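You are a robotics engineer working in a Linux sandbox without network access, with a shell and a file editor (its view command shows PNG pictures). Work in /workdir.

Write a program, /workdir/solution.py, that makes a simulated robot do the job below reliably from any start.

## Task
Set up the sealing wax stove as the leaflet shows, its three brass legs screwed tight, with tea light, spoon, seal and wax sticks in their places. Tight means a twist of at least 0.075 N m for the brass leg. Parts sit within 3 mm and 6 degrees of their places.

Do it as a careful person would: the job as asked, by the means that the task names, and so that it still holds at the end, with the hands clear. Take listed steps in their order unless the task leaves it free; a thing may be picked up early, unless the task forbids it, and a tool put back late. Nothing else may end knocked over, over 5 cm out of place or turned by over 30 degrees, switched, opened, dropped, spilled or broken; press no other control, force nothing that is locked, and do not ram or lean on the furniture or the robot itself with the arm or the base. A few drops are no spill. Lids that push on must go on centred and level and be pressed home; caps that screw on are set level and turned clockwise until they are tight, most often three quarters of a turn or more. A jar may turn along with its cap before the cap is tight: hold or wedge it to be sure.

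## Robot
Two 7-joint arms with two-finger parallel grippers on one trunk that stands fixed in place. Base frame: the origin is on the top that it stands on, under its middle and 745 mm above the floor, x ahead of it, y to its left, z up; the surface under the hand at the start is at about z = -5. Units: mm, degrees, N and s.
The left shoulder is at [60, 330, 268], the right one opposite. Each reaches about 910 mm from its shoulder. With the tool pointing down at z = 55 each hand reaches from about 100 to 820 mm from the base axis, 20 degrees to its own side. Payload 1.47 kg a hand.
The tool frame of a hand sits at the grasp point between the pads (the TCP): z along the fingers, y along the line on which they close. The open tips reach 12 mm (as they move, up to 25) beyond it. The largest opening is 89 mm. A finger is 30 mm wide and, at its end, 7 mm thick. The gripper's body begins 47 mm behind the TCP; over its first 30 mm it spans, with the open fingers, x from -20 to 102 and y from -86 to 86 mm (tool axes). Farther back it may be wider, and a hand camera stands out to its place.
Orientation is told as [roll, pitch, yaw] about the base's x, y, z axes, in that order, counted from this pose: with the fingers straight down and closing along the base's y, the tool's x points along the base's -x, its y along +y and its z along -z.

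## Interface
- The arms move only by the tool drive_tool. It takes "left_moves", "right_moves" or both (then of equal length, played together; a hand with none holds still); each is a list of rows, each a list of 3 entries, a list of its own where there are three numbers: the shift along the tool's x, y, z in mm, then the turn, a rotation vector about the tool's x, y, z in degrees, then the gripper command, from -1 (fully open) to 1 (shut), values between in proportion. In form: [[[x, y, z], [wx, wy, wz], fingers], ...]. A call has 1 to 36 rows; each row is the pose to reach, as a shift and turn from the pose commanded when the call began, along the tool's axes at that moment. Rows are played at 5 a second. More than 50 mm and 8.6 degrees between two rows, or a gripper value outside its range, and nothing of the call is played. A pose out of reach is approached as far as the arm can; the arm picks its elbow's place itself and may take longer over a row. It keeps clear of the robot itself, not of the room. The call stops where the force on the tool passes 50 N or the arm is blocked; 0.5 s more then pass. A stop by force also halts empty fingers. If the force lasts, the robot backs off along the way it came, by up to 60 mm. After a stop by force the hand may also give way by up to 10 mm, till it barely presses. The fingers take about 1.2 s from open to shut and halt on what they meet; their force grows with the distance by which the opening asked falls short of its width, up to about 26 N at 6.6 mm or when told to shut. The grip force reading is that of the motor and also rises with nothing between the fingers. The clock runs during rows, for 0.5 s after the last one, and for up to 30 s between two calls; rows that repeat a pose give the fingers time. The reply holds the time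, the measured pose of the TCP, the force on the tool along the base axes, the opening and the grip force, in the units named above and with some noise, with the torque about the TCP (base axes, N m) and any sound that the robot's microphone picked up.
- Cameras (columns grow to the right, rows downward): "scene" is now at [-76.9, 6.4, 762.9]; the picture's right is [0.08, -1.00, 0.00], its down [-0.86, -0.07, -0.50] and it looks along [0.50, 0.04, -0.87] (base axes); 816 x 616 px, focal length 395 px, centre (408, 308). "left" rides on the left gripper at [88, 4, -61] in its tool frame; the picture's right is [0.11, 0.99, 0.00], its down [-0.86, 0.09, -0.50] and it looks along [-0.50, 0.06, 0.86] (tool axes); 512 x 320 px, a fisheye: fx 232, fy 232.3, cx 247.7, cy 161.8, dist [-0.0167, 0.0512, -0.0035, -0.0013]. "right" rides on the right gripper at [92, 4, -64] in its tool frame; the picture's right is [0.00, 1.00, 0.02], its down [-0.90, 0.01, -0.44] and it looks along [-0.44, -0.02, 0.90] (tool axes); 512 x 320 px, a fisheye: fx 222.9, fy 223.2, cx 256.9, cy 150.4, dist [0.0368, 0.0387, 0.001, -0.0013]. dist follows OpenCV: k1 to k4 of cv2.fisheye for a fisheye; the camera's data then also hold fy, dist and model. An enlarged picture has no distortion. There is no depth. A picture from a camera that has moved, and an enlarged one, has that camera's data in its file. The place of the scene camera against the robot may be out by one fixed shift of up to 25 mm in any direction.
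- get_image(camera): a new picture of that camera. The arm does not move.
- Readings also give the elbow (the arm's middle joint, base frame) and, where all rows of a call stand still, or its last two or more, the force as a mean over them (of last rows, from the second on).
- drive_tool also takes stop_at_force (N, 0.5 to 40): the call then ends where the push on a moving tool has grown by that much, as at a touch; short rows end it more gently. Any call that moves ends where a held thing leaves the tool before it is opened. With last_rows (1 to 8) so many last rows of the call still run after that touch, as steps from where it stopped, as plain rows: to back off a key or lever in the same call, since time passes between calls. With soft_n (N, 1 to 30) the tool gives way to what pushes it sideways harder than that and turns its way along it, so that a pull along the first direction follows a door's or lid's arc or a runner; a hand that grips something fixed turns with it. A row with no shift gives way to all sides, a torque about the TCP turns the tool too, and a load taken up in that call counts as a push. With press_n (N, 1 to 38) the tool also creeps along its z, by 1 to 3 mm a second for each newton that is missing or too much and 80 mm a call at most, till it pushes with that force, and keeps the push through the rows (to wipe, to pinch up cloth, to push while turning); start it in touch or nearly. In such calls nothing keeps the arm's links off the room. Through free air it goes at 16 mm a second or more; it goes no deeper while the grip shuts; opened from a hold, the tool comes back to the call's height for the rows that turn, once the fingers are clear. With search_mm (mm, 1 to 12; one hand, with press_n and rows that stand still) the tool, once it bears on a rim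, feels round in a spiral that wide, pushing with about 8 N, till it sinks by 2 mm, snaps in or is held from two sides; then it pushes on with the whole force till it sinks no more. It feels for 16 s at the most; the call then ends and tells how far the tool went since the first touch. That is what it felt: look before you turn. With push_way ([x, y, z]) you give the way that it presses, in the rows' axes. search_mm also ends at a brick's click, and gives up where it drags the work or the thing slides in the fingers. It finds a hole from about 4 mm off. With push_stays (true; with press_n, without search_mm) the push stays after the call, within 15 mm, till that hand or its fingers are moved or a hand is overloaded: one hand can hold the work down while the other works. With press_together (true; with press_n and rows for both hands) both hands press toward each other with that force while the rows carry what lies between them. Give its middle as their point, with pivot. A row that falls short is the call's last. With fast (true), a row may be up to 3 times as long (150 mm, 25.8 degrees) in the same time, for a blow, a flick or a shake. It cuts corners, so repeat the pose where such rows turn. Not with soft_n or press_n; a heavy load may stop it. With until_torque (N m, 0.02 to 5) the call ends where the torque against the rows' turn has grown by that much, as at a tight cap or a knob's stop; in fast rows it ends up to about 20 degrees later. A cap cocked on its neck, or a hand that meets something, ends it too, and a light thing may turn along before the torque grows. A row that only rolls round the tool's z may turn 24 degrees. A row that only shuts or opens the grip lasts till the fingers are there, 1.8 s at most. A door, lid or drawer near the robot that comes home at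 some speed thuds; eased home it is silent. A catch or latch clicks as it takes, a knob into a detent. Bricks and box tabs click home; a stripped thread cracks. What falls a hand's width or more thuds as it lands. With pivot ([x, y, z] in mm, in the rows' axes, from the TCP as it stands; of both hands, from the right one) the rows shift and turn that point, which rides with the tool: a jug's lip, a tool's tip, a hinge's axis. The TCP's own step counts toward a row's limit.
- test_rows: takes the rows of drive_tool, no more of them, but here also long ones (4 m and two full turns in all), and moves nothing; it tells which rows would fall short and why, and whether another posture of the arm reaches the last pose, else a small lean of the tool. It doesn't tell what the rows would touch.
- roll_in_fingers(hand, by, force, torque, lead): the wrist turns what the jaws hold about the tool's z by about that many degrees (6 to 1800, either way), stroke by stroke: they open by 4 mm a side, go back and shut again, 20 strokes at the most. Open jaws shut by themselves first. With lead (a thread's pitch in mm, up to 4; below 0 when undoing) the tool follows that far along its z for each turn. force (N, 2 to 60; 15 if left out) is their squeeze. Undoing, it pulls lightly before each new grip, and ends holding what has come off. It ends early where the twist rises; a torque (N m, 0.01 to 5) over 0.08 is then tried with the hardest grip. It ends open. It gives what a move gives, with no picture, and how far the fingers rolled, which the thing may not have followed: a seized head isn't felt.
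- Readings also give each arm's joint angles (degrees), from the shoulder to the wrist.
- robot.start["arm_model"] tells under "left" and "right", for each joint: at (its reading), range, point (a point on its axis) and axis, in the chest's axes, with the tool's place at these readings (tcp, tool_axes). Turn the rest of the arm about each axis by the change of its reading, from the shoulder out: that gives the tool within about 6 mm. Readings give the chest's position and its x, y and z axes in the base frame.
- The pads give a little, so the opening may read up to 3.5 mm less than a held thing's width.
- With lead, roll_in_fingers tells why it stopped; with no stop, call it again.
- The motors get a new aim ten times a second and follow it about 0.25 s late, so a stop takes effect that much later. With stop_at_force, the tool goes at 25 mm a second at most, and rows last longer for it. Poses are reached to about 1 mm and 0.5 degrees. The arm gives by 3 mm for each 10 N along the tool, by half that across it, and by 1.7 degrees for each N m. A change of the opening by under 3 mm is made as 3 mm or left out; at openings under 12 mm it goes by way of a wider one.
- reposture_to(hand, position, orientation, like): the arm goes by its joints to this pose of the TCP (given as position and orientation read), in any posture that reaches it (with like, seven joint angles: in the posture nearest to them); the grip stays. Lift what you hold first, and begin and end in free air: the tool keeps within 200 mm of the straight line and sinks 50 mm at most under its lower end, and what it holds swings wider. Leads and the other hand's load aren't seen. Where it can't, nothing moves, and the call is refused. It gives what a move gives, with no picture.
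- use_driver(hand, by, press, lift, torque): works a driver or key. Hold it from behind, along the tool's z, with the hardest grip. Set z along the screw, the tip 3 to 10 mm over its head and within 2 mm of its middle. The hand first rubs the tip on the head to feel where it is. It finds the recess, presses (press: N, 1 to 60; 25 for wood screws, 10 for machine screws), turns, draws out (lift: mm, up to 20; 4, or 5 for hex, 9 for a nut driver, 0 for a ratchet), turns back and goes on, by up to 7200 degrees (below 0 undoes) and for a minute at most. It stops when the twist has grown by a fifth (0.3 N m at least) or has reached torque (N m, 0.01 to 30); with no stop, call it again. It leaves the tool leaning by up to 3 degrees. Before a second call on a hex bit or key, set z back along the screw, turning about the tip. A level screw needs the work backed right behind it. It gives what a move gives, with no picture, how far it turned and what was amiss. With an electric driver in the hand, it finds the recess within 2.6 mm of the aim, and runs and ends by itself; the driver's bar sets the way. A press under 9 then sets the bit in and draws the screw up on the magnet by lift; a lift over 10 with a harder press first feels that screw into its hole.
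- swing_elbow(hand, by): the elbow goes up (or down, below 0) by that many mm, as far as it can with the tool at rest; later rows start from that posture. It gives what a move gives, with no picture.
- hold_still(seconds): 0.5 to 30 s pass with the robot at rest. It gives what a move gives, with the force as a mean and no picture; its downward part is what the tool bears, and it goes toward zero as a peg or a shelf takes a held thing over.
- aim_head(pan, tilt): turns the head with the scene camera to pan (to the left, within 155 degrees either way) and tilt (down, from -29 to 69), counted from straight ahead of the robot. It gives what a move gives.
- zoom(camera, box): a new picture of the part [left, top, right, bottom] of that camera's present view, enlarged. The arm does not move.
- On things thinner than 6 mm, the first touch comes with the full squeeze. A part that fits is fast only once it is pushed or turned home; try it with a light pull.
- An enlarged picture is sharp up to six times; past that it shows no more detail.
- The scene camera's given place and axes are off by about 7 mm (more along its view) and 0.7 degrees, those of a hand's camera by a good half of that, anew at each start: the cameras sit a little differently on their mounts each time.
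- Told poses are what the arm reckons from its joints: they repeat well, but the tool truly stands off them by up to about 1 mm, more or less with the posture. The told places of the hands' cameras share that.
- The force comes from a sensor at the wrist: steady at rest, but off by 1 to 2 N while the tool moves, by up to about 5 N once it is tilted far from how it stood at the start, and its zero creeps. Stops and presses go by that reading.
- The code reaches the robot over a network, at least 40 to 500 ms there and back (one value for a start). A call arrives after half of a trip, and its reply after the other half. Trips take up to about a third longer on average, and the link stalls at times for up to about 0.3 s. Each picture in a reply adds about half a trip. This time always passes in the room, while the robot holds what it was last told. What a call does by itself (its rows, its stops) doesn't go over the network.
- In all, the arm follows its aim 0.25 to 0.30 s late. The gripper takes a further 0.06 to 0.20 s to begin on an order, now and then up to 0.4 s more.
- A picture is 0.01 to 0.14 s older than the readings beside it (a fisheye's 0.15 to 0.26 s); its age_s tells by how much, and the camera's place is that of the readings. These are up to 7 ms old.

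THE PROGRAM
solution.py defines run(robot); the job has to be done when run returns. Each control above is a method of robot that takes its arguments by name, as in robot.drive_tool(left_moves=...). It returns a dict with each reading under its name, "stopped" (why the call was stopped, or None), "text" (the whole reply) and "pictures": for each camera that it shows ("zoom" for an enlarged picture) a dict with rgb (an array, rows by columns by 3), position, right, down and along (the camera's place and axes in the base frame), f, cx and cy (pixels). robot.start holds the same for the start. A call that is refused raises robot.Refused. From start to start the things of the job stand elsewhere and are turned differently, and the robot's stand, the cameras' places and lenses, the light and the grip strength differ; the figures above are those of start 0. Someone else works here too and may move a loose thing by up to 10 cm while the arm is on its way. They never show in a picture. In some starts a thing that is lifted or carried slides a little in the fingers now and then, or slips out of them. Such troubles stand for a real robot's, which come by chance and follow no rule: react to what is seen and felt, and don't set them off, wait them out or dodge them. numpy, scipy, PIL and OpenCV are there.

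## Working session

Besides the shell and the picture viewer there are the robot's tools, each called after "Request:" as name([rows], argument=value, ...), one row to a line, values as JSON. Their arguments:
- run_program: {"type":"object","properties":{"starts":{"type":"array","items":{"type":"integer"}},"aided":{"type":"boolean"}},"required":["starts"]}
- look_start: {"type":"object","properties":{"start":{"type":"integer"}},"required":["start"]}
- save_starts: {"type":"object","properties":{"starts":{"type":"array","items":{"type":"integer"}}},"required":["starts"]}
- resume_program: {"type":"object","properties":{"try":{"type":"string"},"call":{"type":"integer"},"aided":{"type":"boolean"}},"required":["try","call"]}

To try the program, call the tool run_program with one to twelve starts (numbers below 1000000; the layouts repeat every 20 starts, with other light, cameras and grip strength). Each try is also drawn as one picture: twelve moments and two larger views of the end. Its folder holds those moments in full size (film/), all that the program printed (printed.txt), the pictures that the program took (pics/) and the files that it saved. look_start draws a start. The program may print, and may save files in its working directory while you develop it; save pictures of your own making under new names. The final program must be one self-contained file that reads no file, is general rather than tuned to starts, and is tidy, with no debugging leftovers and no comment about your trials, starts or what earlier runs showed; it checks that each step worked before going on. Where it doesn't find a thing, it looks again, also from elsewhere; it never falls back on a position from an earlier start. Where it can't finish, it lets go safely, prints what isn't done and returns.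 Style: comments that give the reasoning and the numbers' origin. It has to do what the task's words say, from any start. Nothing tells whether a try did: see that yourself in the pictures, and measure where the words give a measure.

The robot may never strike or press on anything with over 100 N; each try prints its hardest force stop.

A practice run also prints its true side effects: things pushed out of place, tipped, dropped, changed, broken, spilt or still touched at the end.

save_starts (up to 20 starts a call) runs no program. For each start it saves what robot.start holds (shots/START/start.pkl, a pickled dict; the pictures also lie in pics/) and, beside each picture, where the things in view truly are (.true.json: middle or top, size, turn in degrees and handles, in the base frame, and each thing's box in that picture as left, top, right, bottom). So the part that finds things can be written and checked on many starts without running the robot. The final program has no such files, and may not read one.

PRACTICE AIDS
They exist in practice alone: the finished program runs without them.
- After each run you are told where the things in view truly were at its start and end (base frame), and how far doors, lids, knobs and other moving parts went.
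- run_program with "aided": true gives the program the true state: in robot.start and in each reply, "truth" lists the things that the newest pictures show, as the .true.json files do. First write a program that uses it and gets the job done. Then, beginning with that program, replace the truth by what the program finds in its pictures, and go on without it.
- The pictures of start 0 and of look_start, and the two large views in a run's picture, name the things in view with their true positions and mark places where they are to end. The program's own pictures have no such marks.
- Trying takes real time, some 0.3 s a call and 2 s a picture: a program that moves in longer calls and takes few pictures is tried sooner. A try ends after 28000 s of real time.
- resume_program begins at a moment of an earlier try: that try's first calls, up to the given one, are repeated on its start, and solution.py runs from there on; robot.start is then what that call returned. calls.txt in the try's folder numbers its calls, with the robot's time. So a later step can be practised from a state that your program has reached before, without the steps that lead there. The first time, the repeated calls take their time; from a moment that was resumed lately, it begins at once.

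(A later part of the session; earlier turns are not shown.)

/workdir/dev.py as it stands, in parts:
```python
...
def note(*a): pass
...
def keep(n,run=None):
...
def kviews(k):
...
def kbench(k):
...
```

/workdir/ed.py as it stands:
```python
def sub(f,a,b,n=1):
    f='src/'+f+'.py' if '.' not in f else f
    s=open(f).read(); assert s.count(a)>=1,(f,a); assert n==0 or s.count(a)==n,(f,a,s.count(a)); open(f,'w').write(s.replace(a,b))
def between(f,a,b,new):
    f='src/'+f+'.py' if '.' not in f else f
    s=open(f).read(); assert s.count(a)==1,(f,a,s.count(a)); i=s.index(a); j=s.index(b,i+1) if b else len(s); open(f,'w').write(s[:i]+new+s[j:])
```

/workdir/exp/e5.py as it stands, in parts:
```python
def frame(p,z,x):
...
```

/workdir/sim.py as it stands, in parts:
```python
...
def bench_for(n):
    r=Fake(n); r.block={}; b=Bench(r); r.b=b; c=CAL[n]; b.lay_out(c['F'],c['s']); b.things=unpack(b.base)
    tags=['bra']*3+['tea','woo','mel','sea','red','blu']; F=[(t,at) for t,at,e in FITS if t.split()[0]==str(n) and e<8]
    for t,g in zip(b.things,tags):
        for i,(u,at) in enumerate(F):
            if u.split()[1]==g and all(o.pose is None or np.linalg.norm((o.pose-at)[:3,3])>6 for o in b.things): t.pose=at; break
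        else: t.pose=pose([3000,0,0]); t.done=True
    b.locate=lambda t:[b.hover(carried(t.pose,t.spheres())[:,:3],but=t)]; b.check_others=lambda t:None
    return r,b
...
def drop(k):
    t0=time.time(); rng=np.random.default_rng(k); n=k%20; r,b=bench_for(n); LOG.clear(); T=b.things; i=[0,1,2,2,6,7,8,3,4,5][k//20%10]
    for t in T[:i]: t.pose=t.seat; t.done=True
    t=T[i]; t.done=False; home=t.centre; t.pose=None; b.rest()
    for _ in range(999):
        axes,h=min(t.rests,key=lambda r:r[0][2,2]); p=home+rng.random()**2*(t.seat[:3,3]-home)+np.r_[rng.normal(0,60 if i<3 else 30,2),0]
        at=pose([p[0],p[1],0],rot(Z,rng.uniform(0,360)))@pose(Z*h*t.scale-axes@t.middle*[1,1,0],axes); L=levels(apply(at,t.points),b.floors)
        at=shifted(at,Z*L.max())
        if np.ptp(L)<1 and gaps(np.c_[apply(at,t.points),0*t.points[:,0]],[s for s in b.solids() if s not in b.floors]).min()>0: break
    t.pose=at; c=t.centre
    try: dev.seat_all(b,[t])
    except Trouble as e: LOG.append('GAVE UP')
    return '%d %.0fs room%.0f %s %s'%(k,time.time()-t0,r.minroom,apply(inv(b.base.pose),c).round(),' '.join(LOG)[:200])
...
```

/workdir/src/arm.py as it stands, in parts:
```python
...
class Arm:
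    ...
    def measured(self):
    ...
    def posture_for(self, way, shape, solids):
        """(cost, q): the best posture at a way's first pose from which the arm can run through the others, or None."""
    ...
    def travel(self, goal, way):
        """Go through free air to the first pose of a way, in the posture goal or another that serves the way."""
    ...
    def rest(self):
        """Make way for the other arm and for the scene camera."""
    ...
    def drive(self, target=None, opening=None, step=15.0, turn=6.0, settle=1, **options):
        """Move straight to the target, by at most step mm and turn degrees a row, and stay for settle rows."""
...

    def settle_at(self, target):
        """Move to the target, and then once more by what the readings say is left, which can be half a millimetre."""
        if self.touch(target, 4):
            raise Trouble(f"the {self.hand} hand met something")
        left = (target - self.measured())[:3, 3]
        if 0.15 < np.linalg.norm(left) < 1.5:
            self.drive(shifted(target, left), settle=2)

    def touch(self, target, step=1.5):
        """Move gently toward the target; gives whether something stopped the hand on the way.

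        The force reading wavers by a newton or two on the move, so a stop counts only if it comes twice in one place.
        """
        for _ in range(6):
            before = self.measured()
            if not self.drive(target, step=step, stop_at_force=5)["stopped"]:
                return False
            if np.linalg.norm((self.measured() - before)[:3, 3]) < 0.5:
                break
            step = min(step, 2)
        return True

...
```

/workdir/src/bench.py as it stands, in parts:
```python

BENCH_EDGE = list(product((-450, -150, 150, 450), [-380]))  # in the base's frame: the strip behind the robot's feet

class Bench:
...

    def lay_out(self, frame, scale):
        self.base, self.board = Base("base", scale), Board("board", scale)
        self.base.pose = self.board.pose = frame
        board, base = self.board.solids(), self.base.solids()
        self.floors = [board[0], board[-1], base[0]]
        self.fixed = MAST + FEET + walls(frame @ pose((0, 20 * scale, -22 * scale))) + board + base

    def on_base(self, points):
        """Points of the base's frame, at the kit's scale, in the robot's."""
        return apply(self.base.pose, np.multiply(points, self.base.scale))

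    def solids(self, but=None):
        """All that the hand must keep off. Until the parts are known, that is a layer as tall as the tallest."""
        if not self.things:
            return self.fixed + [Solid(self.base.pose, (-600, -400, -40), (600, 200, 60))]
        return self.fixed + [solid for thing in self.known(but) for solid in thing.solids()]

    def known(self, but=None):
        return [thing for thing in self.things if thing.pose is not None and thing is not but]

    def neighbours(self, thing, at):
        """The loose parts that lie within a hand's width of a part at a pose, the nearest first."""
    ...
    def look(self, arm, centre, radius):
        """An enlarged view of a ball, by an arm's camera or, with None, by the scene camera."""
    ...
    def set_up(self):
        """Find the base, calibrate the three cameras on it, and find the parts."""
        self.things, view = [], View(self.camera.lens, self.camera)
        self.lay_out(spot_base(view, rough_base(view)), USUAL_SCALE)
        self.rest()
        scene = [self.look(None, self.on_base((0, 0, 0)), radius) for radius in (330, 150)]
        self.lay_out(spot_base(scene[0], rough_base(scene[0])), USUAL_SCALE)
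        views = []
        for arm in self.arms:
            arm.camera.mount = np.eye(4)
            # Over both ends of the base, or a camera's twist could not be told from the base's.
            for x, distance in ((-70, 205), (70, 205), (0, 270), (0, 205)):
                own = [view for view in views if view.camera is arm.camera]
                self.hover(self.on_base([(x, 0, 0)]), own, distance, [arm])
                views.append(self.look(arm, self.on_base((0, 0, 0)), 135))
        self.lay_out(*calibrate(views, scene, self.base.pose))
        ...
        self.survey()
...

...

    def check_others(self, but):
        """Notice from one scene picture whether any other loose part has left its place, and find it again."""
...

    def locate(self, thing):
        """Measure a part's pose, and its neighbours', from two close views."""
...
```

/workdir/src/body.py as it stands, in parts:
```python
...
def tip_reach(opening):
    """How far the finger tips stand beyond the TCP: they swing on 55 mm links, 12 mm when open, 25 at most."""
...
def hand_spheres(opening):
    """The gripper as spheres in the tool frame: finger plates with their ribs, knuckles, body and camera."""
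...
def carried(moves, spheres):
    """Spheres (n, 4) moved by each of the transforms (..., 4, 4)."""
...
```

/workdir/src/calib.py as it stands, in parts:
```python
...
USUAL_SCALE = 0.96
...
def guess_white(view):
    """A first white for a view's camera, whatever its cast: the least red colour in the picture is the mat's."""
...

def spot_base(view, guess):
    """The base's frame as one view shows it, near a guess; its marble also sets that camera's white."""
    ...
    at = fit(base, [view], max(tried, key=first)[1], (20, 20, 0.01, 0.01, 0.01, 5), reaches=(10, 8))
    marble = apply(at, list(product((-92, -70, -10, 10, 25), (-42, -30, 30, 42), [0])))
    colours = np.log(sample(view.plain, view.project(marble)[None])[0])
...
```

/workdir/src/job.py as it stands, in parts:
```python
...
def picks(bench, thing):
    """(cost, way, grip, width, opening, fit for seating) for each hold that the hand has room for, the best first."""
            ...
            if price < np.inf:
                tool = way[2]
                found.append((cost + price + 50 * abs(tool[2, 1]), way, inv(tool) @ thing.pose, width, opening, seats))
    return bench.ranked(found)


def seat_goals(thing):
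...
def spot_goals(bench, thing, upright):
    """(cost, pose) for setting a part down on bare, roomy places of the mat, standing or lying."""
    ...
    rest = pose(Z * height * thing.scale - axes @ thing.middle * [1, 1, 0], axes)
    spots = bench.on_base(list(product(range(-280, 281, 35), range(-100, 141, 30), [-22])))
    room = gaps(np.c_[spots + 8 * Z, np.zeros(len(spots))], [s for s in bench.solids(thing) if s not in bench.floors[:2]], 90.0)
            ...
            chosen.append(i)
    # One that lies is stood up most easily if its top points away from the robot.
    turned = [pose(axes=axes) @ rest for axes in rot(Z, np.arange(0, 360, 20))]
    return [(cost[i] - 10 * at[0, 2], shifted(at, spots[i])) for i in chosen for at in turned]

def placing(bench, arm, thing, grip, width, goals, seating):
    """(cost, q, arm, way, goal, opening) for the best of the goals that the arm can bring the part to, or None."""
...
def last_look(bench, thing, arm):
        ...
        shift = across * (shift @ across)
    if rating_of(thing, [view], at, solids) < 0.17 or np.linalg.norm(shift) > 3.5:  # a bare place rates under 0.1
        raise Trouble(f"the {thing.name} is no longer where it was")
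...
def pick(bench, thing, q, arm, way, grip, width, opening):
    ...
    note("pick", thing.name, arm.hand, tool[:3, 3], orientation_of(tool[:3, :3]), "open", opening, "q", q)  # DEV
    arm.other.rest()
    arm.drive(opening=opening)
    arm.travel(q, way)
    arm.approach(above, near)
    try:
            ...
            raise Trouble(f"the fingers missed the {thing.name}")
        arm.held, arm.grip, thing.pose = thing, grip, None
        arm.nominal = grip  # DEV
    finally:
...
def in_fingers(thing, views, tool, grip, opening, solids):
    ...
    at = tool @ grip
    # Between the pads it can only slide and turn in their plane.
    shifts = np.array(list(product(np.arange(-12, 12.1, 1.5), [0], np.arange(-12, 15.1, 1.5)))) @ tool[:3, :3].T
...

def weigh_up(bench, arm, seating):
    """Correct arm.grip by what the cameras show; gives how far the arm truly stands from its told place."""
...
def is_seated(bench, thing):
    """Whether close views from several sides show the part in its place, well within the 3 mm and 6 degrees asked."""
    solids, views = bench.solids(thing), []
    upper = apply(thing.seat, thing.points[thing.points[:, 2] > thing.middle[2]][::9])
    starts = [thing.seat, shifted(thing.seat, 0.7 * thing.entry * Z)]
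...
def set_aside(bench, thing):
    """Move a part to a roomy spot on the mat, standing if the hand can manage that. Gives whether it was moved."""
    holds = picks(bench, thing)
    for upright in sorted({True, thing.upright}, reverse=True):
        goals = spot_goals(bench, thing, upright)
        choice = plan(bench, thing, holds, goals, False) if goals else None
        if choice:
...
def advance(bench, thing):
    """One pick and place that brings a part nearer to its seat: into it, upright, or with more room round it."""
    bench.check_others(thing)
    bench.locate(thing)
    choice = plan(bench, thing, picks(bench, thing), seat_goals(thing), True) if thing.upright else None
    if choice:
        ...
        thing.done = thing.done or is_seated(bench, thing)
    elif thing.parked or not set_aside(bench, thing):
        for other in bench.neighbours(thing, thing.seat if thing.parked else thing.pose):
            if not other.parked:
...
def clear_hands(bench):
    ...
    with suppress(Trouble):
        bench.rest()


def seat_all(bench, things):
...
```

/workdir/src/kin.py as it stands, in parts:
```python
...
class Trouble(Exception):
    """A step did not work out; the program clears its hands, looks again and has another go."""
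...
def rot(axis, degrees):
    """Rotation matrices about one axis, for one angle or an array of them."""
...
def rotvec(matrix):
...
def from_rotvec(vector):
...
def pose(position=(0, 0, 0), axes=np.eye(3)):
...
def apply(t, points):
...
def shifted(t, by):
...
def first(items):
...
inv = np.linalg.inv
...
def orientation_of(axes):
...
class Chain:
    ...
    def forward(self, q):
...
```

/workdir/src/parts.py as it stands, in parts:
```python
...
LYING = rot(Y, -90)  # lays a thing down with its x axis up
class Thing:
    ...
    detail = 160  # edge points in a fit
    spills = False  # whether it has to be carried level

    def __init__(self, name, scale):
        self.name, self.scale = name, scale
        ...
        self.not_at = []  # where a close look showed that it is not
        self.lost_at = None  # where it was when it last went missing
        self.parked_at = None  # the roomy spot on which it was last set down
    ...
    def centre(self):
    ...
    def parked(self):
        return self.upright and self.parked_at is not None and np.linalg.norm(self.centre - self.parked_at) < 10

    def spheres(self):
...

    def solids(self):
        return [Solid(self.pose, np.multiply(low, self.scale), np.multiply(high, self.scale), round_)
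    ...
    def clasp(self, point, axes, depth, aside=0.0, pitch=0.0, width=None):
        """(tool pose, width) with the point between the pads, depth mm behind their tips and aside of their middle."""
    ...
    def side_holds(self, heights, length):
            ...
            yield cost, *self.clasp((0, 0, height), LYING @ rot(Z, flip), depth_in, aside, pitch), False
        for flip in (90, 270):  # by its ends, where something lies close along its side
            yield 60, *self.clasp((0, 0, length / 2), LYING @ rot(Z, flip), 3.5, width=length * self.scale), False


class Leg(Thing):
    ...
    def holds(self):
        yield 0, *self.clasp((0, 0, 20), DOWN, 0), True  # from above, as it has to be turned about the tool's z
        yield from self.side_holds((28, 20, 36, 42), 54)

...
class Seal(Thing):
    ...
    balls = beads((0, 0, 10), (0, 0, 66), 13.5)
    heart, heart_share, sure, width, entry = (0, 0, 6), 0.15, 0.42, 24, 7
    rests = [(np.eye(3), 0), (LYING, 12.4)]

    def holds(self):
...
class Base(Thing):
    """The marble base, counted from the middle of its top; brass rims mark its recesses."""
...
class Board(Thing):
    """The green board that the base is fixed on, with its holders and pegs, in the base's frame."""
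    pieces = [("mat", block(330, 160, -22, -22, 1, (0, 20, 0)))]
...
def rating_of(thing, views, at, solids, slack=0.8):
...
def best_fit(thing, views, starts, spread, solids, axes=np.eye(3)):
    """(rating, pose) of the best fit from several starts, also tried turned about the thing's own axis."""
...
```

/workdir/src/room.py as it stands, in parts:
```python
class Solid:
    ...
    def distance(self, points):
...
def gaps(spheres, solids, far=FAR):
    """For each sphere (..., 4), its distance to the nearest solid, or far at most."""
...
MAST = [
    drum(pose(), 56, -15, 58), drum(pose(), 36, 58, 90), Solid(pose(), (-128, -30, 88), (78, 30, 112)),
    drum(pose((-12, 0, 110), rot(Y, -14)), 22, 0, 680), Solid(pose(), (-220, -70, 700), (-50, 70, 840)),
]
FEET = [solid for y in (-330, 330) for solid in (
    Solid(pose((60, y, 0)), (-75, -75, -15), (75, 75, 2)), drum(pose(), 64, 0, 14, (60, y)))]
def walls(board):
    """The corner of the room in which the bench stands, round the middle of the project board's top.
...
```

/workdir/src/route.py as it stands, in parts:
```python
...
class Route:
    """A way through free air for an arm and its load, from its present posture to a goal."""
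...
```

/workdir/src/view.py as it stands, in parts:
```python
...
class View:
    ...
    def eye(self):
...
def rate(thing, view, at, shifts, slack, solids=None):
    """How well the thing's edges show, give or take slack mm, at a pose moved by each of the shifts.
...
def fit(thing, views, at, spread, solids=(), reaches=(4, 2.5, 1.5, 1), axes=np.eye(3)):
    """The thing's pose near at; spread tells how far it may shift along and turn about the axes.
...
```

```bash
cd /workdir && python - <<'E'
from ed import *
sub('job',"< 0.17 or np.linalg.norm(shift) > 3.5:  # a bare place rates under 0.1","< 0.21 or np.linalg.norm(shift) > 3.5:  # a bare place rates about 0.1")
sub('parts','''        for flip in (90, 270):  # by its ends, where something lies close along its side
            yield 60, *self.clasp((0, 0, length / 2), LYING @ rot(Z, flip), 3.5, width=length * self.scale), False
''','''        for flip, aside in product((90, 270), (0, -11.5, 11.5)):  # by its ends, where something is close along its side
            hold = self.clasp((0, 0, length / 2), LYING @ rot(Z, flip), 3.5, aside, width=length * self.scale)
            yield 60 + abs(aside), *hold, False
''')
between('arm','    def settle_at(self, target):','    def touch(','''    def settle_at(self, target):
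        """Move to a target in free air. After a press the robot's own aim is not known; it shows in what is left."""
        for _ in range(2):
            if self.touch(target, 4):
                raise Trouble(f"the {self.hand} hand met something")
            left = inv(target) @ self.measured()
            if np.linalg.norm(left[:3, 3]) < 1.2 and np.linalg.norm(rotvec(left[:3, :3])) < 0.8:
                break
            self.aim = self.measured()

''')
sub('parts','''    spills = False  # whether it has to be carried level
''','''    spills = False  # whether it has to be carried level
    swivel = 0  # how many degrees it may swing sideways between the pads
''')
sub('parts','''    heart, heart_share, sure, width, entry = (0, 0, 6), 0.15, 0.42, 24, 7
''','''    heart, heart_share, sure, width, entry = (0, 0, 6), 0.15, 0.42, 24, 7
    swivel = 8  # it is held by its round knob
''')
between('job','''    # Between the pads it can only slide and turn in their plane.''','def weigh_up','''    # It slides and turns in the plane of the pads.
    shifts = np.array(list(product(np.arange(-12, 12.1, 1.5), [0], np.arange(-12, 15.1, 1.5)))) @ tool[:3, :3].T
    pads, tried = tool @ pose((0, 0, tip_reach(opening) - 6 - thing.swivel)), []
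    for pitch, roll in product(range(-24, 25, 6), range(-thing.swivel, thing.swivel + 1, 4)):
        turned = pads @ pose(axes=from_rotvec([roll, pitch, 0])) @ inv(pads) @ at
        ratings = sum(rate(thing, view, turned, shifts, 1.5, solids) for view in views)
        tried.append((ratings.max(), shifted(turned, shifts[ratings.argmax()])))
    starts = [at] + [start for _, start in sorted(tried, key=first)[-2:]]
    spread = (5, 0.4 + thing.swivel / 4, 5, 1 + thing.swivel / 2, 8, 3)
    return (best_fit(thing, views, [at], (0.7, 0.3, 0.4, 0.2, 0.3, 0.5), solids, tool[:3, :3]),
            best_fit(thing, views, starts, spread, solids, tool[:3, :3]))


''')
sub('sim.py',"t=T[i]; t.done=False; home=t.centre;","t=T[i]; t.done=False; home=t.centre if t.centre[0]<999 else t.seat[:3,3];")
sub('sim.py',"gaps(np.c_[apply(at,t.points),0*t.points[:,0]],[s for s in b.solids() if s not in b.floors]).min()>0: break","0<gaps(np.r_[np.c_[apply(at,t.points),0*t.points[:,0]],carried(at,t.spheres())*[1,1,1,.68]],[s for s in b.solids() if s not in b.floors or s.top>L.max()+1]).min()<(3 if k>=1000 else 99): break")
sub('sim.py',"for _ in range(999):","for _ in range(9999):")
E
cat > x3.py <<'E'
from sim import *
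import sim
def nt(*a):
    if a[0] in('pick','put','replan','TROUBLE'): print(*a,flush=True)
dev.note=nt
_s=Route.stops
def st(self):
    S=_s(self)
    if self.arm.held: print('  stops',[int((self.chain.forward(q)@self.arm.grip)[2,3]) for q in S], *([np.array(S).round()] if len(sys.argv)>3 else []))
    return S
Route.stops=st
print(getattr(sim,sys.argv[1])(int(sys.argv[2])))
E
(timeout 100 python x3.py drop 11 v 2>&1 | cut -c1-200 | head -30 > /tmp/a.txt) & (timeout 100 python x3.py drop 28 2>&1 | cut -c1-200 | head -12 >/tmp/b.txt); wait; cat /tmp/a.txt; echo; cat /tmp/b.txt
```

```text
pick brass leg left [263.24 226.78  40.27] [   0.     45.   -133.28] open 22.517078328688708 q [ 67.96 -23.46   3.73 166.68 -40.88  67.65 144.5 ]
replan [ 16.   -44.19  42.82 169.78   9.82  58.67   4.77] [ 67.96 -23.46   3.73 166.68 -40.88  67.65 144.5 ]
replan [ 16.   -44.19  42.82 169.78   9.82  58.67   4.77] [ 67.96 -23.46   3.73 166.68 -40.88  67.65 144.5 ]
replan [ 16.   -44.19  42.82 169.78   9.82  58.67   4.77] [ 67.96 -23.46   3.73 166.68 -40.88  67.65 144.5 ]
replan [ 16.   -44.19  42.82 169.78   9.82  58.67   4.77] [ 67.96 -23.46   3.73 166.68 -40.88  67.65 144.5 ]
replan [ 16.   -44.19  42.82 169.78   9.82  58.67   4.77] [ 67.96 -23.46   3.73 166.68 -40.88  67.65 144.5 ]
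TROUBLE the left arm does not keep to its way
pick brass leg left [264.12 227.72  37.62] [   0.     60.   -133.28] open 22.517078328688708 q [ 80.17  -4.61   0.52 159.87 -45.02  76.44 160.  ]
put brass leg False [452.19   6.13  44.34] [  0. -30. 120.] open 30.517078328688708 q [ 42.34  39.3    1.55  81.99  -9.01  87.79 -13.5 ]
  stops [79, 76, 72, 68, 64] [[ 58.  -5.  23. 160. -44.  75. 159.]
 [ 47.   6.  18. 141. -40.  76. 113.]
 [ 48.  17.   8. 121. -30.  79.  68.]
 [ 43.  29.   6. 101. -20.  84.  26.]
 [ 42.  39.   2.  82.  -9.  88. -14.]]
pick brass leg left [441.88  24.    54.15] [ 0.  0. 15.] open 30.517078328688708 q [  36.71    8.28    2.07  119.17   -0.38   52.55 -126.  ]
put brass leg True [331.41  59.89  75.45] [ -0.     0.   155.58] open 30.517078328688708 q [ 44.96 -11.91  -0.07 140.58  -0.02  51.33  20.5 ]
  stops [112, 114, 116, 118, 121] [[  37.    8.    2.  119.   -0.   53. -126.]
 [  37.    3.    3.  125.   -0.   52.  -90.]
 [  43.   -2.   -1.  131.   -0.   51.  -53.]
 [  42.   -7.    2.  136.    0.   51.  -16.]
 [  45.  -12.   -0.  141.   -0.   51.   20.]]
11 26s room32 [-259.  -44.  -14.] legL44 legL59>29@79 legL0>0@121

replan [ 76.57 -42.56 -35.34 135.45 -24.11  79.22 -84.55] [   0.   -25.     0.   125.     0.    80.  -131.9]
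pick brass leg right [268.15 -27.07  50.8 ] [  0.     0.   101.59] open 66.96848428539111 q [ 55.92 -11.49  -0.41 146.03  -0.1   45.47 134.  ]
put brass leg False [376.87 164.2   30.04] [   0.    0. -110.] open 66.96848428539111 q [ 58.99  31.48  -1.94  98.15   1.3   50.39 -13.5 ]
  stops [114, 137, 125, 113, 65]
pick brass leg left [384.86 161.29  30.45] [  0.   0. 160.] open 30.157912301497532 q [ 27.71  -9.15  -0.25 147.7   -0.05  41.45   7.5 ]
put brass leg False [385.7  233.17  30.45] [   0.    0. -160.] open 30.157912301497532 q [ 16.26  -9.87   0.33 154.29   0.1   35.58  36.5 ]
  stops [93, 86, 79, 72, 65]
pick brass leg left [385.7  233.17  30.45] [   0.    0. -160.] open 30.157912301497532 q [ 18.04 -14.31  -1.51 152.71  -0.56  41.59  37.  ]
put brass leg False [385.7  233.17  30.45] [   0.    0. -160.] open 30.157912301497532 q [ 16.26  -9.87   0.33 154.29   0.1   35.58  36.5 ]
  stops [93, 86, 79, 72, 65]
pick brass leg left [385.7  233.17  30.45] [   0.    0. -160.] open 30.157912301497532 q [ 18.04 -14.31  -1.51 152.71  -0.56  41.59  37.  ]
put brass leg False [385.7  233.17  30.45] [   0.    0. -160.] open 30.157912301497532 q [ 16.26  -9.87   0.33 154.29   0.1   35.58  36.5 ]
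```

```bash
cd /workdir && python - <<'E'
from ed import *
sub('job','''    # One that lies is stood up most easily if its top points away from the robot.
''','''    # One that lies is stood up most easily if it points sideways, neither at the robot nor at the leaflet.
''')
sub('job','cost[i] - 10 * at[0, 2]','cost[i] + 15 * abs(at[0, 2])')
sub('parts','return self.upright and self.parked_at is not None','return self.parked_at is not None')
sub('job','''    for upright in sorted({True, thing.upright}, reverse=True):
        goals = spot_goals(bench, thing, upright)
''','''    # It is never laid down, and from a roomy spot it is moved only to stand it up.
    for upright in (True, False)[:2 - int(thing.upright) - int(thing.parked)]:
        goals = spot_goals(bench, thing, upright)
''')
sub('job','''    elif thing.parked or not set_aside(bench, thing):
        for other in bench.neighbours(thing, thing.seat if thing.parked else thing.pose):''','''    elif not set_aside(bench, thing):
        for other in bench.neighbours(thing, thing.seat if thing.parked and thing.upright else thing.pose):''')
# failed holds are remembered
sub('parts','''        self.lost_at = None  #''','''        self.misses = []  # the tool's poses in picks that failed
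        self.lost_at = None  #''')
sub('job','''                tool = way[2]
                found.append((cost + price + 50 * abs(tool[2, 1]), way, inv(tool) @ thing.pose, width, opening, seats))
''','''                tool = way[2]
                price += 50 * abs(tool[2, 1]) + sum(45 * (np.abs(tool - miss) < [0.2, 0.2, 0.2, 5]).all()
                                                    for miss in thing.misses)
                found.append((cost + price, way, inv(tool) @ thing.pose, width, opening, seats))
''')
sub('job','''    arm.other.rest()
    arm.drive(opening=opening)
    arm.travel(q, way)
''','''    thing.misses.append(tool)  # until it has worked
    arm.other.rest()
    arm.drive(opening=opening)
    arm.travel(q, way)
''')
sub('job','''        arm.held, arm.grip, thing.pose = thing, grip, None
''','''        arm.held, arm.grip, thing.pose, thing.misses = thing, grip, None, []
''')
# the base can slide
between('bench','    def lay_out(self, frame, scale):','    def solids(','''    def lay_out(self, frame, scale):
        self.base, self.board = Base("base", scale), Board("board", scale)
        self.base.pose = self.board.pose = frame
        self.move_base(np.eye(4))

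    def move_base(self, by):
        """Take note that the base has moved, with the seats and all that sits in them."""
        self.base.pose = by @ self.base.pose
        board, base = self.board.solids(), self.base.solids()
        self.floors = [board[0], board[-1], base[0]]
        self.fixed = MAST + FEET + walls(pose(self.on_board((0, 20, -22)), self.board.pose[:3, :3])) + board + base
        for thing in self.things:
            thing.seat = by @ thing.seat
            thing.pose = thing.seat if thing.done else thing.pose

    def on_board(self, points):
        """Points of the board's frame, at the kit's scale, in the robot's."""
        return apply(self.board.pose, np.multiply(points, self.board.scale))

''')
sub('bench','self.on_base(','self.on_board(',0)
sub('job','bench.on_base(','bench.on_board(',0)
sub('bench',"# in the base's frame: the strip","# in the board's frame: the strip")
sub('parts','''"""The green board that the base is fixed on, with its holders and pegs, in the base's frame."""''','''"""The green board with its holders and pegs. Its frame is that of the base, as that stands on it at first."""''')
E
cat > x7.py <<'E'
from dev import *
for n in eval(sys.argv[1]):
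    K=keep(n); s=''
    for k in K:
        if k['tag'] in('held','still'):
            b,t=kbench(k); t.pose=k['at']
            if np.linalg.norm((k['at']-b.base.pose)[:2,3])>110: continue
            v=[v for v in kviews(k) if v.camera.name=='scene'][0]; B=b.base
            at=fit(B,[v],B.pose,(5,5,.01,.001,.001,2),b.solids(),(6,4,2.5,1.5,1)); d=inv(B.pose)@at
            s+='%s(%.1f %.1f %.1f %.2f>%.2f) '%(t.name[:2],*(at-B.pose)[:2,3],rotvec(d[:3,:3])[2],rating_of(B,[v],B.pose,b.solids()),rating_of(B,[v],at,b.solids()))
    print(n,s)
E
python x7.py "[124,126,130]" & python x7.py "[121,123,139]"; wait
```

```text
121 br(0.0 -0.0 -0.1 0.69>0.69) br(0.0 -0.0 -0.1 0.76>0.76) br(0.1 0.0 -0.1 0.67>0.67) te(0.0 0.0 -0.0 0.70>0.70) st(0.0 -0.0 -0.0 0.69>0.69) sp(-0.0 0.0 -0.0 0.69>0.69) se(-0.0 0.0 0.1 0.43>0.44) re(0.0 0.0 -0.0 0.65>0.65) bl(0.0 0.0 -0.0 0.61>0.61) sp(-0.0 0.4 -0.0 0.62>0.65) se(0.0 0.4 -0.0 0.58>0.61) re(-0.0 0.4 -0.0 0.60>0.62) bl(0.0 0.4 -0.0 0.58>0.60) 
123 br(0.0 -0.0 -0.1 0.64>0.64) br(0.0 0.0 -0.1 0.76>0.76) br(0.0 0.0 -0.1 0.69>0.69) te(0.1 0.0 -0.2 0.67>0.66) st(0.1 0.0 -0.2 0.67>0.68) sp(0.0 0.0 -0.2 0.66>0.66) se(0.0 -0.0 -0.1 0.47>0.47) re(0.0 0.0 -0.2 0.60>0.61) bl(0.0 0.0 -0.2 0.58>0.58) sp(-0.0 1.1 -0.2 0.44>0.62) se(0.1 1.0 -0.2 0.45>0.57) re(0.0 1.0 -0.2 0.48>0.58) bl(0.1 1.0 -0.2 0.47>0.57) 
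139 br(0.0 -0.0 -0.0 0.75>0.75) br(0.0 -0.0 -0.0 0.68>0.68) br(-0.0 0.0 0.0 0.60>0.60) te(-0.0 0.0 0.1 0.66>0.66) st(-0.0 0.0 0.1 0.68>0.68) sp(-0.0 0.0 0.1 0.65>0.65) se(0.0 0.0 0.1 0.48>0.48) re(-0.0 0.0 0.1 0.66>0.66) bl(-0.0 0.0 0.1 0.59>0.59) sp(-0.2 0.4 0.1 0.61>0.63) se(-0.2 0.4 0.1 0.57>0.58) re(-0.2 0.4 0.1 0.62>0.63) bl(-0.2 0.4 0.1 0.57>0.58) 
124 br(0.0 -0.0 -0.1 0.69>0.69) br(-0.0 0.0 0.1 0.73>0.73) br(-0.5 0.1 0.5 0.56>0.66) br(-0.5 0.1 0.5 0.56>0.66) te(-0.3 0.1 0.4 0.63>0.68) st(-0.3 0.1 0.4 0.58>0.65) sp(-0.3 0.1 0.4 0.56>0.61) sp(-0.3 0.1 0.4 0.57>0.61) se(-0.1 0.2 0.5 0.44>0.47) re(-0.2 0.1 0.4 0.56>0.61) re(-0.2 0.1 0.4 0.56>0.61) re(-0.2 0.1 0.4 0.56>0.62) re(-0.2 0.1 0.4 0.56>0.62) bl(-0.2 0.1 0.4 0.49>0.54) bl(-0.2 0.1 0.5 0.50>0.56) bl(-0.2 0.1 0.4 0.49>0.54) bl(-0.2 0.1 0.4 0.48>0.55) bl(-0.2 0.1 0.4 0.50>0.55) bl(-0.2 0.1 0.4 0.50>0.54) bl(-0.1 0.1 0.4 0.50>0.56) bl(-0.2 0.1 0.4 0.50>0.55) bl(-0.2 0.1 0.4 0.51>0.56) re(-0.1 0.1 0.4 0.53>0.58) re(-0.1 0.1 0.4 0.53>0.58) re(-0.1 0.1 0.4 0.53>0.58) sp(-0.8 2.1 0.4 0.26>0.57) se(-0.8 2.0 0.4 0.26>0.52) re(-0.8 2.1 0.4 0.26>0.58) bl(-0.9 2.1 0.5 0.25>0.46) re(-0.1 0.1 0.4 0.53>0.59) re(-0.1 0.1 0.4 0.52>0.58) sp(-0.8 2.1 0.4 0.27>0.58) se(-0.8 2.0 0.4 0.28>0.52) re(-0.8 2.1 0.4 0.26>0.57) bl(-0.9 2.0 0.4 0.28>0.53) 
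126 br(0.0 0.0 -0.0 0.61>0.61) br(-0.1 0.0 0.3 0.60>0.63) br(-0.1 0.0 0.2 0.52>0.55) te(-0.0 0.0 0.1 0.61>0.61) te(-0.0 0.0 0.0 0.63>0.63) st(-0.0 0.0 0.0 0.56>0.57) sp(-0.0 0.0 0.1 0.58>0.58) se(0.0 0.1 0.1 0.46>0.46) se(0.0 0.1 0.1 0.46>0.45) se(0.0 0.0 0.1 0.45>0.45) se(0.0 0.0 0.1 0.46>0.46) se(0.0 0.0 0.1 0.46>0.46) se(0.0 0.0 0.1 0.46>0.46) se(0.0 0.0 0.1 0.45>0.45) se(0.0 0.1 0.1 0.45>0.45) se(0.0 0.1 0.1 0.45>0.45) se(0.0 0.1 0.1 0.45>0.45) se(0.0 0.0 0.0 0.47>0.46) re(-0.1 -0.0 0.1 0.55>0.56) re(-0.1 -0.0 0.1 0.56>0.56) bl(-0.1 0.0 0.1 0.47>0.47) sp(-0.5 1.0 0.1 0.44>0.57) se(-0.6 0.9 0.0 0.45>0.50) re(-0.6 1.0 0.1 0.41>0.55) bl(-0.6 0.9 0.0 0.40>0.47) 
130 br(0.0 0.0 -0.0 0.70>0.70) br(0.0 0.0 -0.1 0.60>0.60) br(-0.0 0.0 0.0 0.59>0.59) te(-0.2 0.0 0.3 0.60>0.61) st(-0.2 0.1 0.2 0.57>0.59) st(-0.2 0.1 0.2 0.56>0.59) sp(-0.2 0.0 0.3 0.62>0.64) sp(-0.2 0.0 0.3 0.61>0.63) se(-0.1 0.1 0.3 0.45>0.46) se(-0.1 0.1 0.3 0.44>0.46) re(-0.2 0.0 0.3 0.56>0.60) bl(-0.1 0.0 0.3 0.51>0.55) sp(-0.7 1.7 0.3 0.32>0.60) se(-0.6 1.7 0.3 0.35>0.54) re(-0.6 1.6 0.3 0.35>0.56) bl(-0.6 1.6 0.3 0.36>0.55) 
```

```bash
cd /workdir && python - <<'E'
from ed import *
sub('bench','''    def check_others(self, but):''','''    def check_base(self):
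        """Follow the base, which only stands on the mat: screwing the legs walks it by a millimetre or two."""
        base, solids = self.base, self.solids()
        view = self.look(None, base.pose[:3, 3], 150)
        at = fit(base, [view], base.pose, (5, 5, 0.001, 0.001, 0.001, 2), solids, (6, 4, 2.5, 1.5, 1))
        if rating_of(base, [view], at, solids) < 0.3:  # hidden, or pushed a long way
            self.rest()
            view = self.look(None, base.pose[:3, 3], 230)
            solids = [solid for solid in solids if solid.distance(base.pose[:3, 3]) > 110]
            at = fit(base, [view], seek_base(base, view, base.pose, 30), (5, 5, 0.001, 0.001, 0.001, 2), solids)
        note("base", (at - self.board.pose)[:3, 3], rating_of(base, [view], at, solids))  # DEV
        if rating_of(base, [view], at, solids) > max(0.3, rating_of(base, [view], base.pose, solids)):
            self.move_base(at @ inv(base.pose))

    def check_others(self, but):''')
between('calib','def spot_base(view, guess):','    marble =','''def seek_base(base, view, guess, turn):
    """The pose in which the base's edges show best, near a guess and within turn degrees of it."""
    shifts = np.array(list(product(range(-100, 101, 4), range(-120, 121, 4), [0])))
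    tried = []
    for yaw in range(-turn, turn + 1, 2):
        at = guess @ pose(axes=rot(Z, yaw))
        ratings = rate(base, view, at, shifts, 6) + rate(base, view, at, shifts, 3)
        tried.append((ratings.max(), shifted(at, shifts[ratings.argmax()])))
    return fit(base, [view], max(tried, key=first)[1], (20, 20, 0.01, 0.01, 0.01, 5), reaches=(10, 8))


def spot_base(view, guess):
    """The base's frame as one view shows it, near a guess; its marble also sets that camera's white."""
    guess_white(view)
    at = seek_base(Base("base", USUAL_SCALE), view, guess, 8)
''')
sub('job','''    bench.check_others(thing)
    bench.locate(thing)
''','''    bench.check_base()
    bench.check_others(thing)
    bench.locate(thing)
''')
sub('job','''    solids, views = bench.solids(thing), []
    upper =''','''    bench.check_base()
    solids, views = bench.solids(thing), []
    upper =''')
sub('job','''        bench.rest()
        # Later work''','''        bench.rest()
        bench.check_base()
        # Later work''')
sub('sim.py',"b.check_others=lambda t:None","b.check_others=lambda t:None; b.check_base=lambda:None")
E
cat x1.py | head -20; timeout 580 python sim.py drops "range(1000,1200,7)" 2>&1 | cut -c1-170
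```

```text
from dev import *
import json
R=[]
for d in sorted(glob.glob('shots/*'),key=lambda d:int(d[6:])):
    st=pickle.load(open(d+'/start.pkl','rb')); J=json.load(open(d+'/pics/000_scene.true.json')); J=J if isinstance(J,list) else [v for v in J.values() if isinstance(v,list)][0]
    T=[t for t in J if 'base' in t['name']][0]
    cam=Camera('scene',st['pictures']['scene']); v=View(cam.lens,cam)
    g=rough_base(v); w0=cam.white-cam.white[1]; at=spot_base(v,g); r=rate(Base('b',.96),v,at,[0,0,0],3)[0]; w1=cam.white-cam.white[1]
    e=(at[:3,3]-T['centre'])[:2]; R.append(w1-w0)
    if np.abs(e).max()>28 or r<.38 or np.abs(w1).max()>.15: print(d,np.exp(cam.white).round(),(w1-w0).round(2),'r %.2f'%r,e.round())
print(np.mean(R,0),np.std(R,0),np.abs(R).max(0))
1000 4s room40 [-286. -152.  -26.] legL46>45@84 legL0>0@119
1007 9s room39 [-165.  -87.  -14.] legL44>45@88 legL0>0@121
1014 14s room40 [-171.    6.  -14.] legL44>45@89 legL0>0@121
1021 18s room11 [ -14. -108.  -14.] legR0>0@121lie legL44>45@79 legL0>0@111
1028 9s room7 [ 167. -158.  -25.] !replan legL27>62@143 legL0>0@114
1035 20s room31 [-132.  -82.  -14.] legL14>14@154lie legL44>45@80 legL0>0@113
1042 11s room40 [11. 13.  7.] legL27>62@139 legL0>0@121
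1049 12s room40 [-151.  -43.  -14.] legL44>45@89 legL0>0@121
1056 15s room40 [-14.  -2.   7.] legR31>62@138 legR0>0@122
1063 8s room8 [ -56. -145.  -25.] seaR0>0@127 legL61>30@96 legL0>0@115
1070 6s room15 [ -75. -155.  -25.] legR44>45@249 legL0>0@121
1077 15s room40 [  71. -138.  -25.] legL0>0@119lie legL59>30@80 legL0>0@120
1084 13s room20 [ -41. -154.  -20.] seaR0>0@95lie seaL65>24@119 seaR0>0@120
1091 7s room19 [101. -85.  -9.] seaL27>62@275 seaR0>0@121
1098 6s room13 [-41. -92.  -9.] seaR14>76@113 seaR0>0@121
1105 9s room27 [213. -88. -15.] redR59>30@182 redL0>0@118
1112 8s room38 [285.  32. -16.] redR44>45@82 redR0>0@116
1119 7s room40 [196.  12. -15.] redL14>76@228 redL0>0@115
1126 5s room40 [278.  -8. -16.] bluR44>45@78 bluR0>0@113
1133 6s room40 [264.  -9. -17.] bluR44>45@79 bluR0>0@115
1140 1s room40 [-67. -22.   8.] ligL0>0@119
1147 1s room40 [-49.  70. -13.] ligL0>0@121
1154 2s room40 [-120.   61.  -14.] ligL0>0@121
1161 1s room40 [-103.   93.  -16.] rinL0>0@111
1168 1s room40 [-355.   67.  -27.] !replan rinL0>0@114
1175 1s room40 [-236.  -27.  -16.] rinL0>0@113
1182 3s room40 [ 90.  97. -14.] spoR7>0@149
1189 2s room40 [223.  14. -14.] spoR7>0@122
1196 1s room40 [250.  53. -14.] spoR7>0@150
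```

```bash
cd /workdir && sed -i 's/(28, 20, 36, 42), 54/(28, 20, 36, 45), 54/' src/parts.py && python x5.py | cut -c1-200 | head -24; timeout 300 python sim.py layouts "[12,8]" | cut -c1-300
```

```text
[213.31 343.63  12.7 ] [-0.97  0.26 -0.  ]
[56.92 40.71  1.32] [0.3  0.96 0.01]
[ 153.23 -130.4    13.01] [0.85 0.53 0.01]
6
54 [ 0. 45. 73.] w15 | r 61 room -61 jump 13 q [  75.   37.   12.   91.    3.   96. -167.]
75 [ 0. 45. 73.] w15 | r 61 room -62 jump 14 q [  75.   37.   12.   91.    3.   96. -167.]
76 [21. 43. 87.] w15 | l 39 room 26 jump 58 q [ 139.  -12. -124.  173. -111.  -37.   26.] | r 60 room -9 jump 13 q [  25.   96.   98.   89.  -52.  120. -130.]
83 [  -0.  -28. -107.] w15 | l 54 room 26 jump 125 q [  52.  -22.    0.  169. -124.  -27. -104.] | r 94 room -43 jump 18 q [ 141.  108. -116.  105.   81.  141.  -43.]
91 [-28.  56.  49.] w15 | r 55 room -82 jump 20 q [  78.   60.   15.   60.   -3.  121. -150.]
122 [-21.  43.  58.] w15 | r 61 room -110 jump 20 q [ 129.  109. -121.   76.   80.  152.  149.]
7.130175242558394 1.7903805738322376 [21. 43. 87.] [71. 63. 26.] [8.  8.  7.1] [12. 13. 22.  4.]
5.301700977480721 2.0 [ 0. 45. 73.] [65. 66. 25.] [8.  5.3 5.3] [12. 13. 22.  4.]
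4.549893992332642 2.0 [ 0. 45. 73.] [64. 65. 27.] [8.  4.5 4.5] [12. 13. 22.  4.]
4.408548700964822 1.6378371155571898 [-28.  56.  49.] [61. 73. 23.] [8.  6.2 4.4] [   0.    0. -135.   44.]
1.1414948390492228 2.0 [  -0.  -28. -107.] [62. 58. 25.] [8.  1.1 1.1] [-12. -13.  22.   4.]
0.9754723322273122 1.7903306575664715 [-21.  43.  58.] [58. 67. 26.] [8.  1.  2.7] [12. 13. 22.  4.]
0.07851743219585927 2.0 [  -0.  -28. -107.] [62. 57. 27.] [8.  0.1 0.1] [-12. -13.  22.   4.]
-0.17898286849752765 1.7211757691954688 [21. 43. 87.] [68. 55. 26.] [ 8.   2.7 -0.2] [12. 13. 22.  4.]
-1.800745211835249 2.0 [ 0. 28. 73.] [62. 57. 27.] [ 8.   0.1 -1.8] [ 96.   3. -75.  28.]
-2.0768684245993896 1.568632310920421 [-28.  56.  49.] [58. 65. 23.] [ 8.  -2.1 -0.4] [12. 13. 22.  4.]
-6.10169569876696 2.0
12 65s n291 room8  legL27>27@91lie legL44>45@84 !no hand can bring the brass leg to its seat legR44>45@148 legL27 !no clear way for the left arm>62@233 spoL16>8@116 seaL25>25@116 redR24>25@116 bluR25>25@116
8 65s n293 room7 ['brass leg'] !replan legL27>62@89 legR27>62@120 rinL8>0@114 spoR8>0@114 seaL45>45@115lie !no hand can bring the seal to its seat seaR0 !no clear way for the right arm>0@105lie seaL65>24@83 redR25>25@114 bluR24>25@114src/job.py:350: UserWarning: Gimbal lock detected. Setting third angle to zero since it is not possible to uniquely determine all angles.
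  put(bench, choice[1], choice[4], goals, False)
```

```bash
cd /workdir && python - <<'E'
from ed import *
between('bench','    def neighbours(self, thing, at):','    def ranked','''    def neighbours(self, thing, at):
        """The loose parts that a hand and its camera may meet at a part in a pose, the nearest first."""
        spheres = carried(at, thing.spheres())
        others = [(gaps(spheres, other.solids(), 200.0).min(), other) for other in self.known(thing) if not other.done]
        return [other for gap, other in sorted(others, key=first) if gap < 160]

''')
E
cat > x5.py <<'E'
from sim import *
def nt(*a):
    if a[0] in('pick','put','replan','TROUBLE'): print(*a,flush=True)
dev.note=nt
r,b=bench_for(8); T=b.things
for t in T[:6]: t.pose=t.seat; t.done=True
b.rest(); t=T[6]; dev.advance(b,t); print(t.centre,t.pose[:3,2])
H=picks(b,t); print(len(H)); G=spot_goals(b,t,True); print([g[1][:2,3].round().tolist() for g in G[::18]]); seen=set()
for cost,way,grip,width,opening,seats in H:
    o=orientation_of(way[2][:3,:3]).round()
    if tuple(o) in seen or abs(o[0])>5: continue
    seen.add(tuple(o)); s='%.0f %s w%.0f'%(cost,o,width)
    for a in b.arms:
        p=a.posture_for(way,hand_spheres(opening),b.solids()); s+=' | %s %s %s'%(a.hand[0],p and p[1].round(),bool(placing(b,a,t,grip,width,G,False)))
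    print(s)
E
(timeout 300 python x5.py 2>&1 | cut -c1-200 >/tmp/a.txt) & timeout 300 python sim.py layouts "[12]" | cut -c1-300; wait; cat /tmp/a.txt
```

```text
12 55s n307 room8  legL27>27@91lie legL44>45@84 seaL25>24@106 legR60>30@63 legR27>62@118 spoL16>8@116 redR24>25@116 bluR25>25@116
replan [ 76.57 -42.56 -35.34 135.45 -24.11  79.22 -84.55] [   0.   -25.     0.   125.     0.    80.  -131.9]
pick seal left [125.51 -26.95  23.56] [-0.   45.    0.24] open 38.65265968239605 q [  53.34   12.1     1.51  129.49   37.18   72.26 -147.5 ]
put seal False [328.09 240.05  34.79] [ 0. 45. 80.] open 38.65265968239605 q [  -9.92   -7.56   -0.23  157.12   49.41   60.89 -147.  ]
[320.67 197.95  15.59] [-0.17 -0.98  0.  ]
128
[[259.0, -165.0], [175.0, -131.0], [402.0, -67.0], [292.0, 165.0], [403.0, -1.0], [176.0, -64.0]]
0 [   0.   -0. -100.] w23 | l [ 30. -25.   0. 160.   0.  45. 110.] False | r [ 66.  25.  -3. 101.   2.  53. -18.] False
7 [ 0. 14. 80.] w23 | l [ 20. -28.   1. 163.  21.  44. -94.] False | r None False
7 [   0.  -14. -100.] w23 | l [ 19. -28.   2. 162.  22.  44.  86.] False | r None False
7 [   0.   14. -100.] w23 | l [ 41. -18.  -1. 153. -16.  53. 130.] False | r [ 58.  17.   4. 118.   6.  32. -23.] False
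14 [ 0. 28. 80.] w23 | l [   9.  -25.    1.  162.   38.   50. -118.] False | r None False
14 [   0.  -28. -100.] w23 | l [  7. -25.   2. 162.  39.  50.  62.] False | r None False
21 [   0.   28. -100.] w23 | l [ 52.  -9.  -4. 146. -25.  64. 144.] False | r [ 67.  13.  -3. 130.  38.  13. -51.] False
22 [-0. 45. 80.] w23 | l [  -6.  -14.    0.  159.   50.   62. -141.] False | r None False
29 [ 0.  0. 80.] w23 | l [ 31. -25.  -1. 160.  -1.  45. -70.] False | r [ 60.  26.   3. 100.  -2.  54. 164.] False
30 [ 0. 60. 80.] w23 | l [  14.    1.  -30.  153.   54.   74. -156.] False | r None False
60 [ -0.  30. -10.] w74 | l [ -29.    7.   51.  131.    1.   74. -167.] False | r [  51.   43.    1.   76.   26.   78. -128.] False
60 [ -0.  15. -10.] w74 | l [  35.  -10.  -11.  146.    2.   59. -167.] False | r None False
60 [  0. -15. 170.] w74 | l [ 23. -10.   1. 146.   4.  59.  11.] False | r None False
60 [ -0.   0. -10.] w74 | l [  29.  -25.   -3.  161.   -2.   44. -162.] False | r [  63.   29.    1.   96.   -0.   54. -106.] False
60 [ -0. -15. -10.] w74 | l [  71.  -54.  -49.  171.  -60.   52. -118.] False | r [ 69.  27.   1. 101. -20.  51. -88.] False
60 [ -0. -30. -10.] w74 | l None False | r [ 79.  28.  -4. 102. -36.  53. -72.] False
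60 [  0.   0. 170.] w74 | l [ 29. -25.  -2. 161.  -2.  44.  18.] False | r [63. 29.  1. 96. -0. 54. 74.] False
60 [  0.  15. 170.] w74 | l [ 72. -55. -49. 171. -60.  53.  62.] False | r [ 69.  27.   1. 101. -20.  51.  92.] False
60 [  0.  30. 170.] w74 | l None False | r [ 79.  28.  -4. 102. -36.  53. 108.] False
60 [  0. -30. 170.] w74 | l [ 19.   5.   3. 131.   6.  74.   8.] False | r [51. 43.  1. 76. 26. 78. 52.] False
63 [  0. -14.  80.] w23 | l [ 33. -24.  -2. 158. -18.  52. -58.] False | r [ 62.  25.   1. 106.   6.  36. 159.] False
72 [ -0.  45. -10.] w74 | l [  -3.   20.   25.  117.    1.   88. -167.] False | r [  46.   53.    1.   63.   35.   92. -131.] False
72 [  0.  45. 170.] w74 | l None False | r None False
72 [  0.  60. 170.] w74 | l None False | r None False
78 [   0.   45. -100.] w23 | l [ 31.   1.  21. 141. -33.  74. 152.] False | r [  81.   19.  -16.  122.  111.   14. -118.] False
94 [   0.  -45. -100.] w23 | l [-15. -10.  -1. 154.  43.  67.  35.] False | r None False
```

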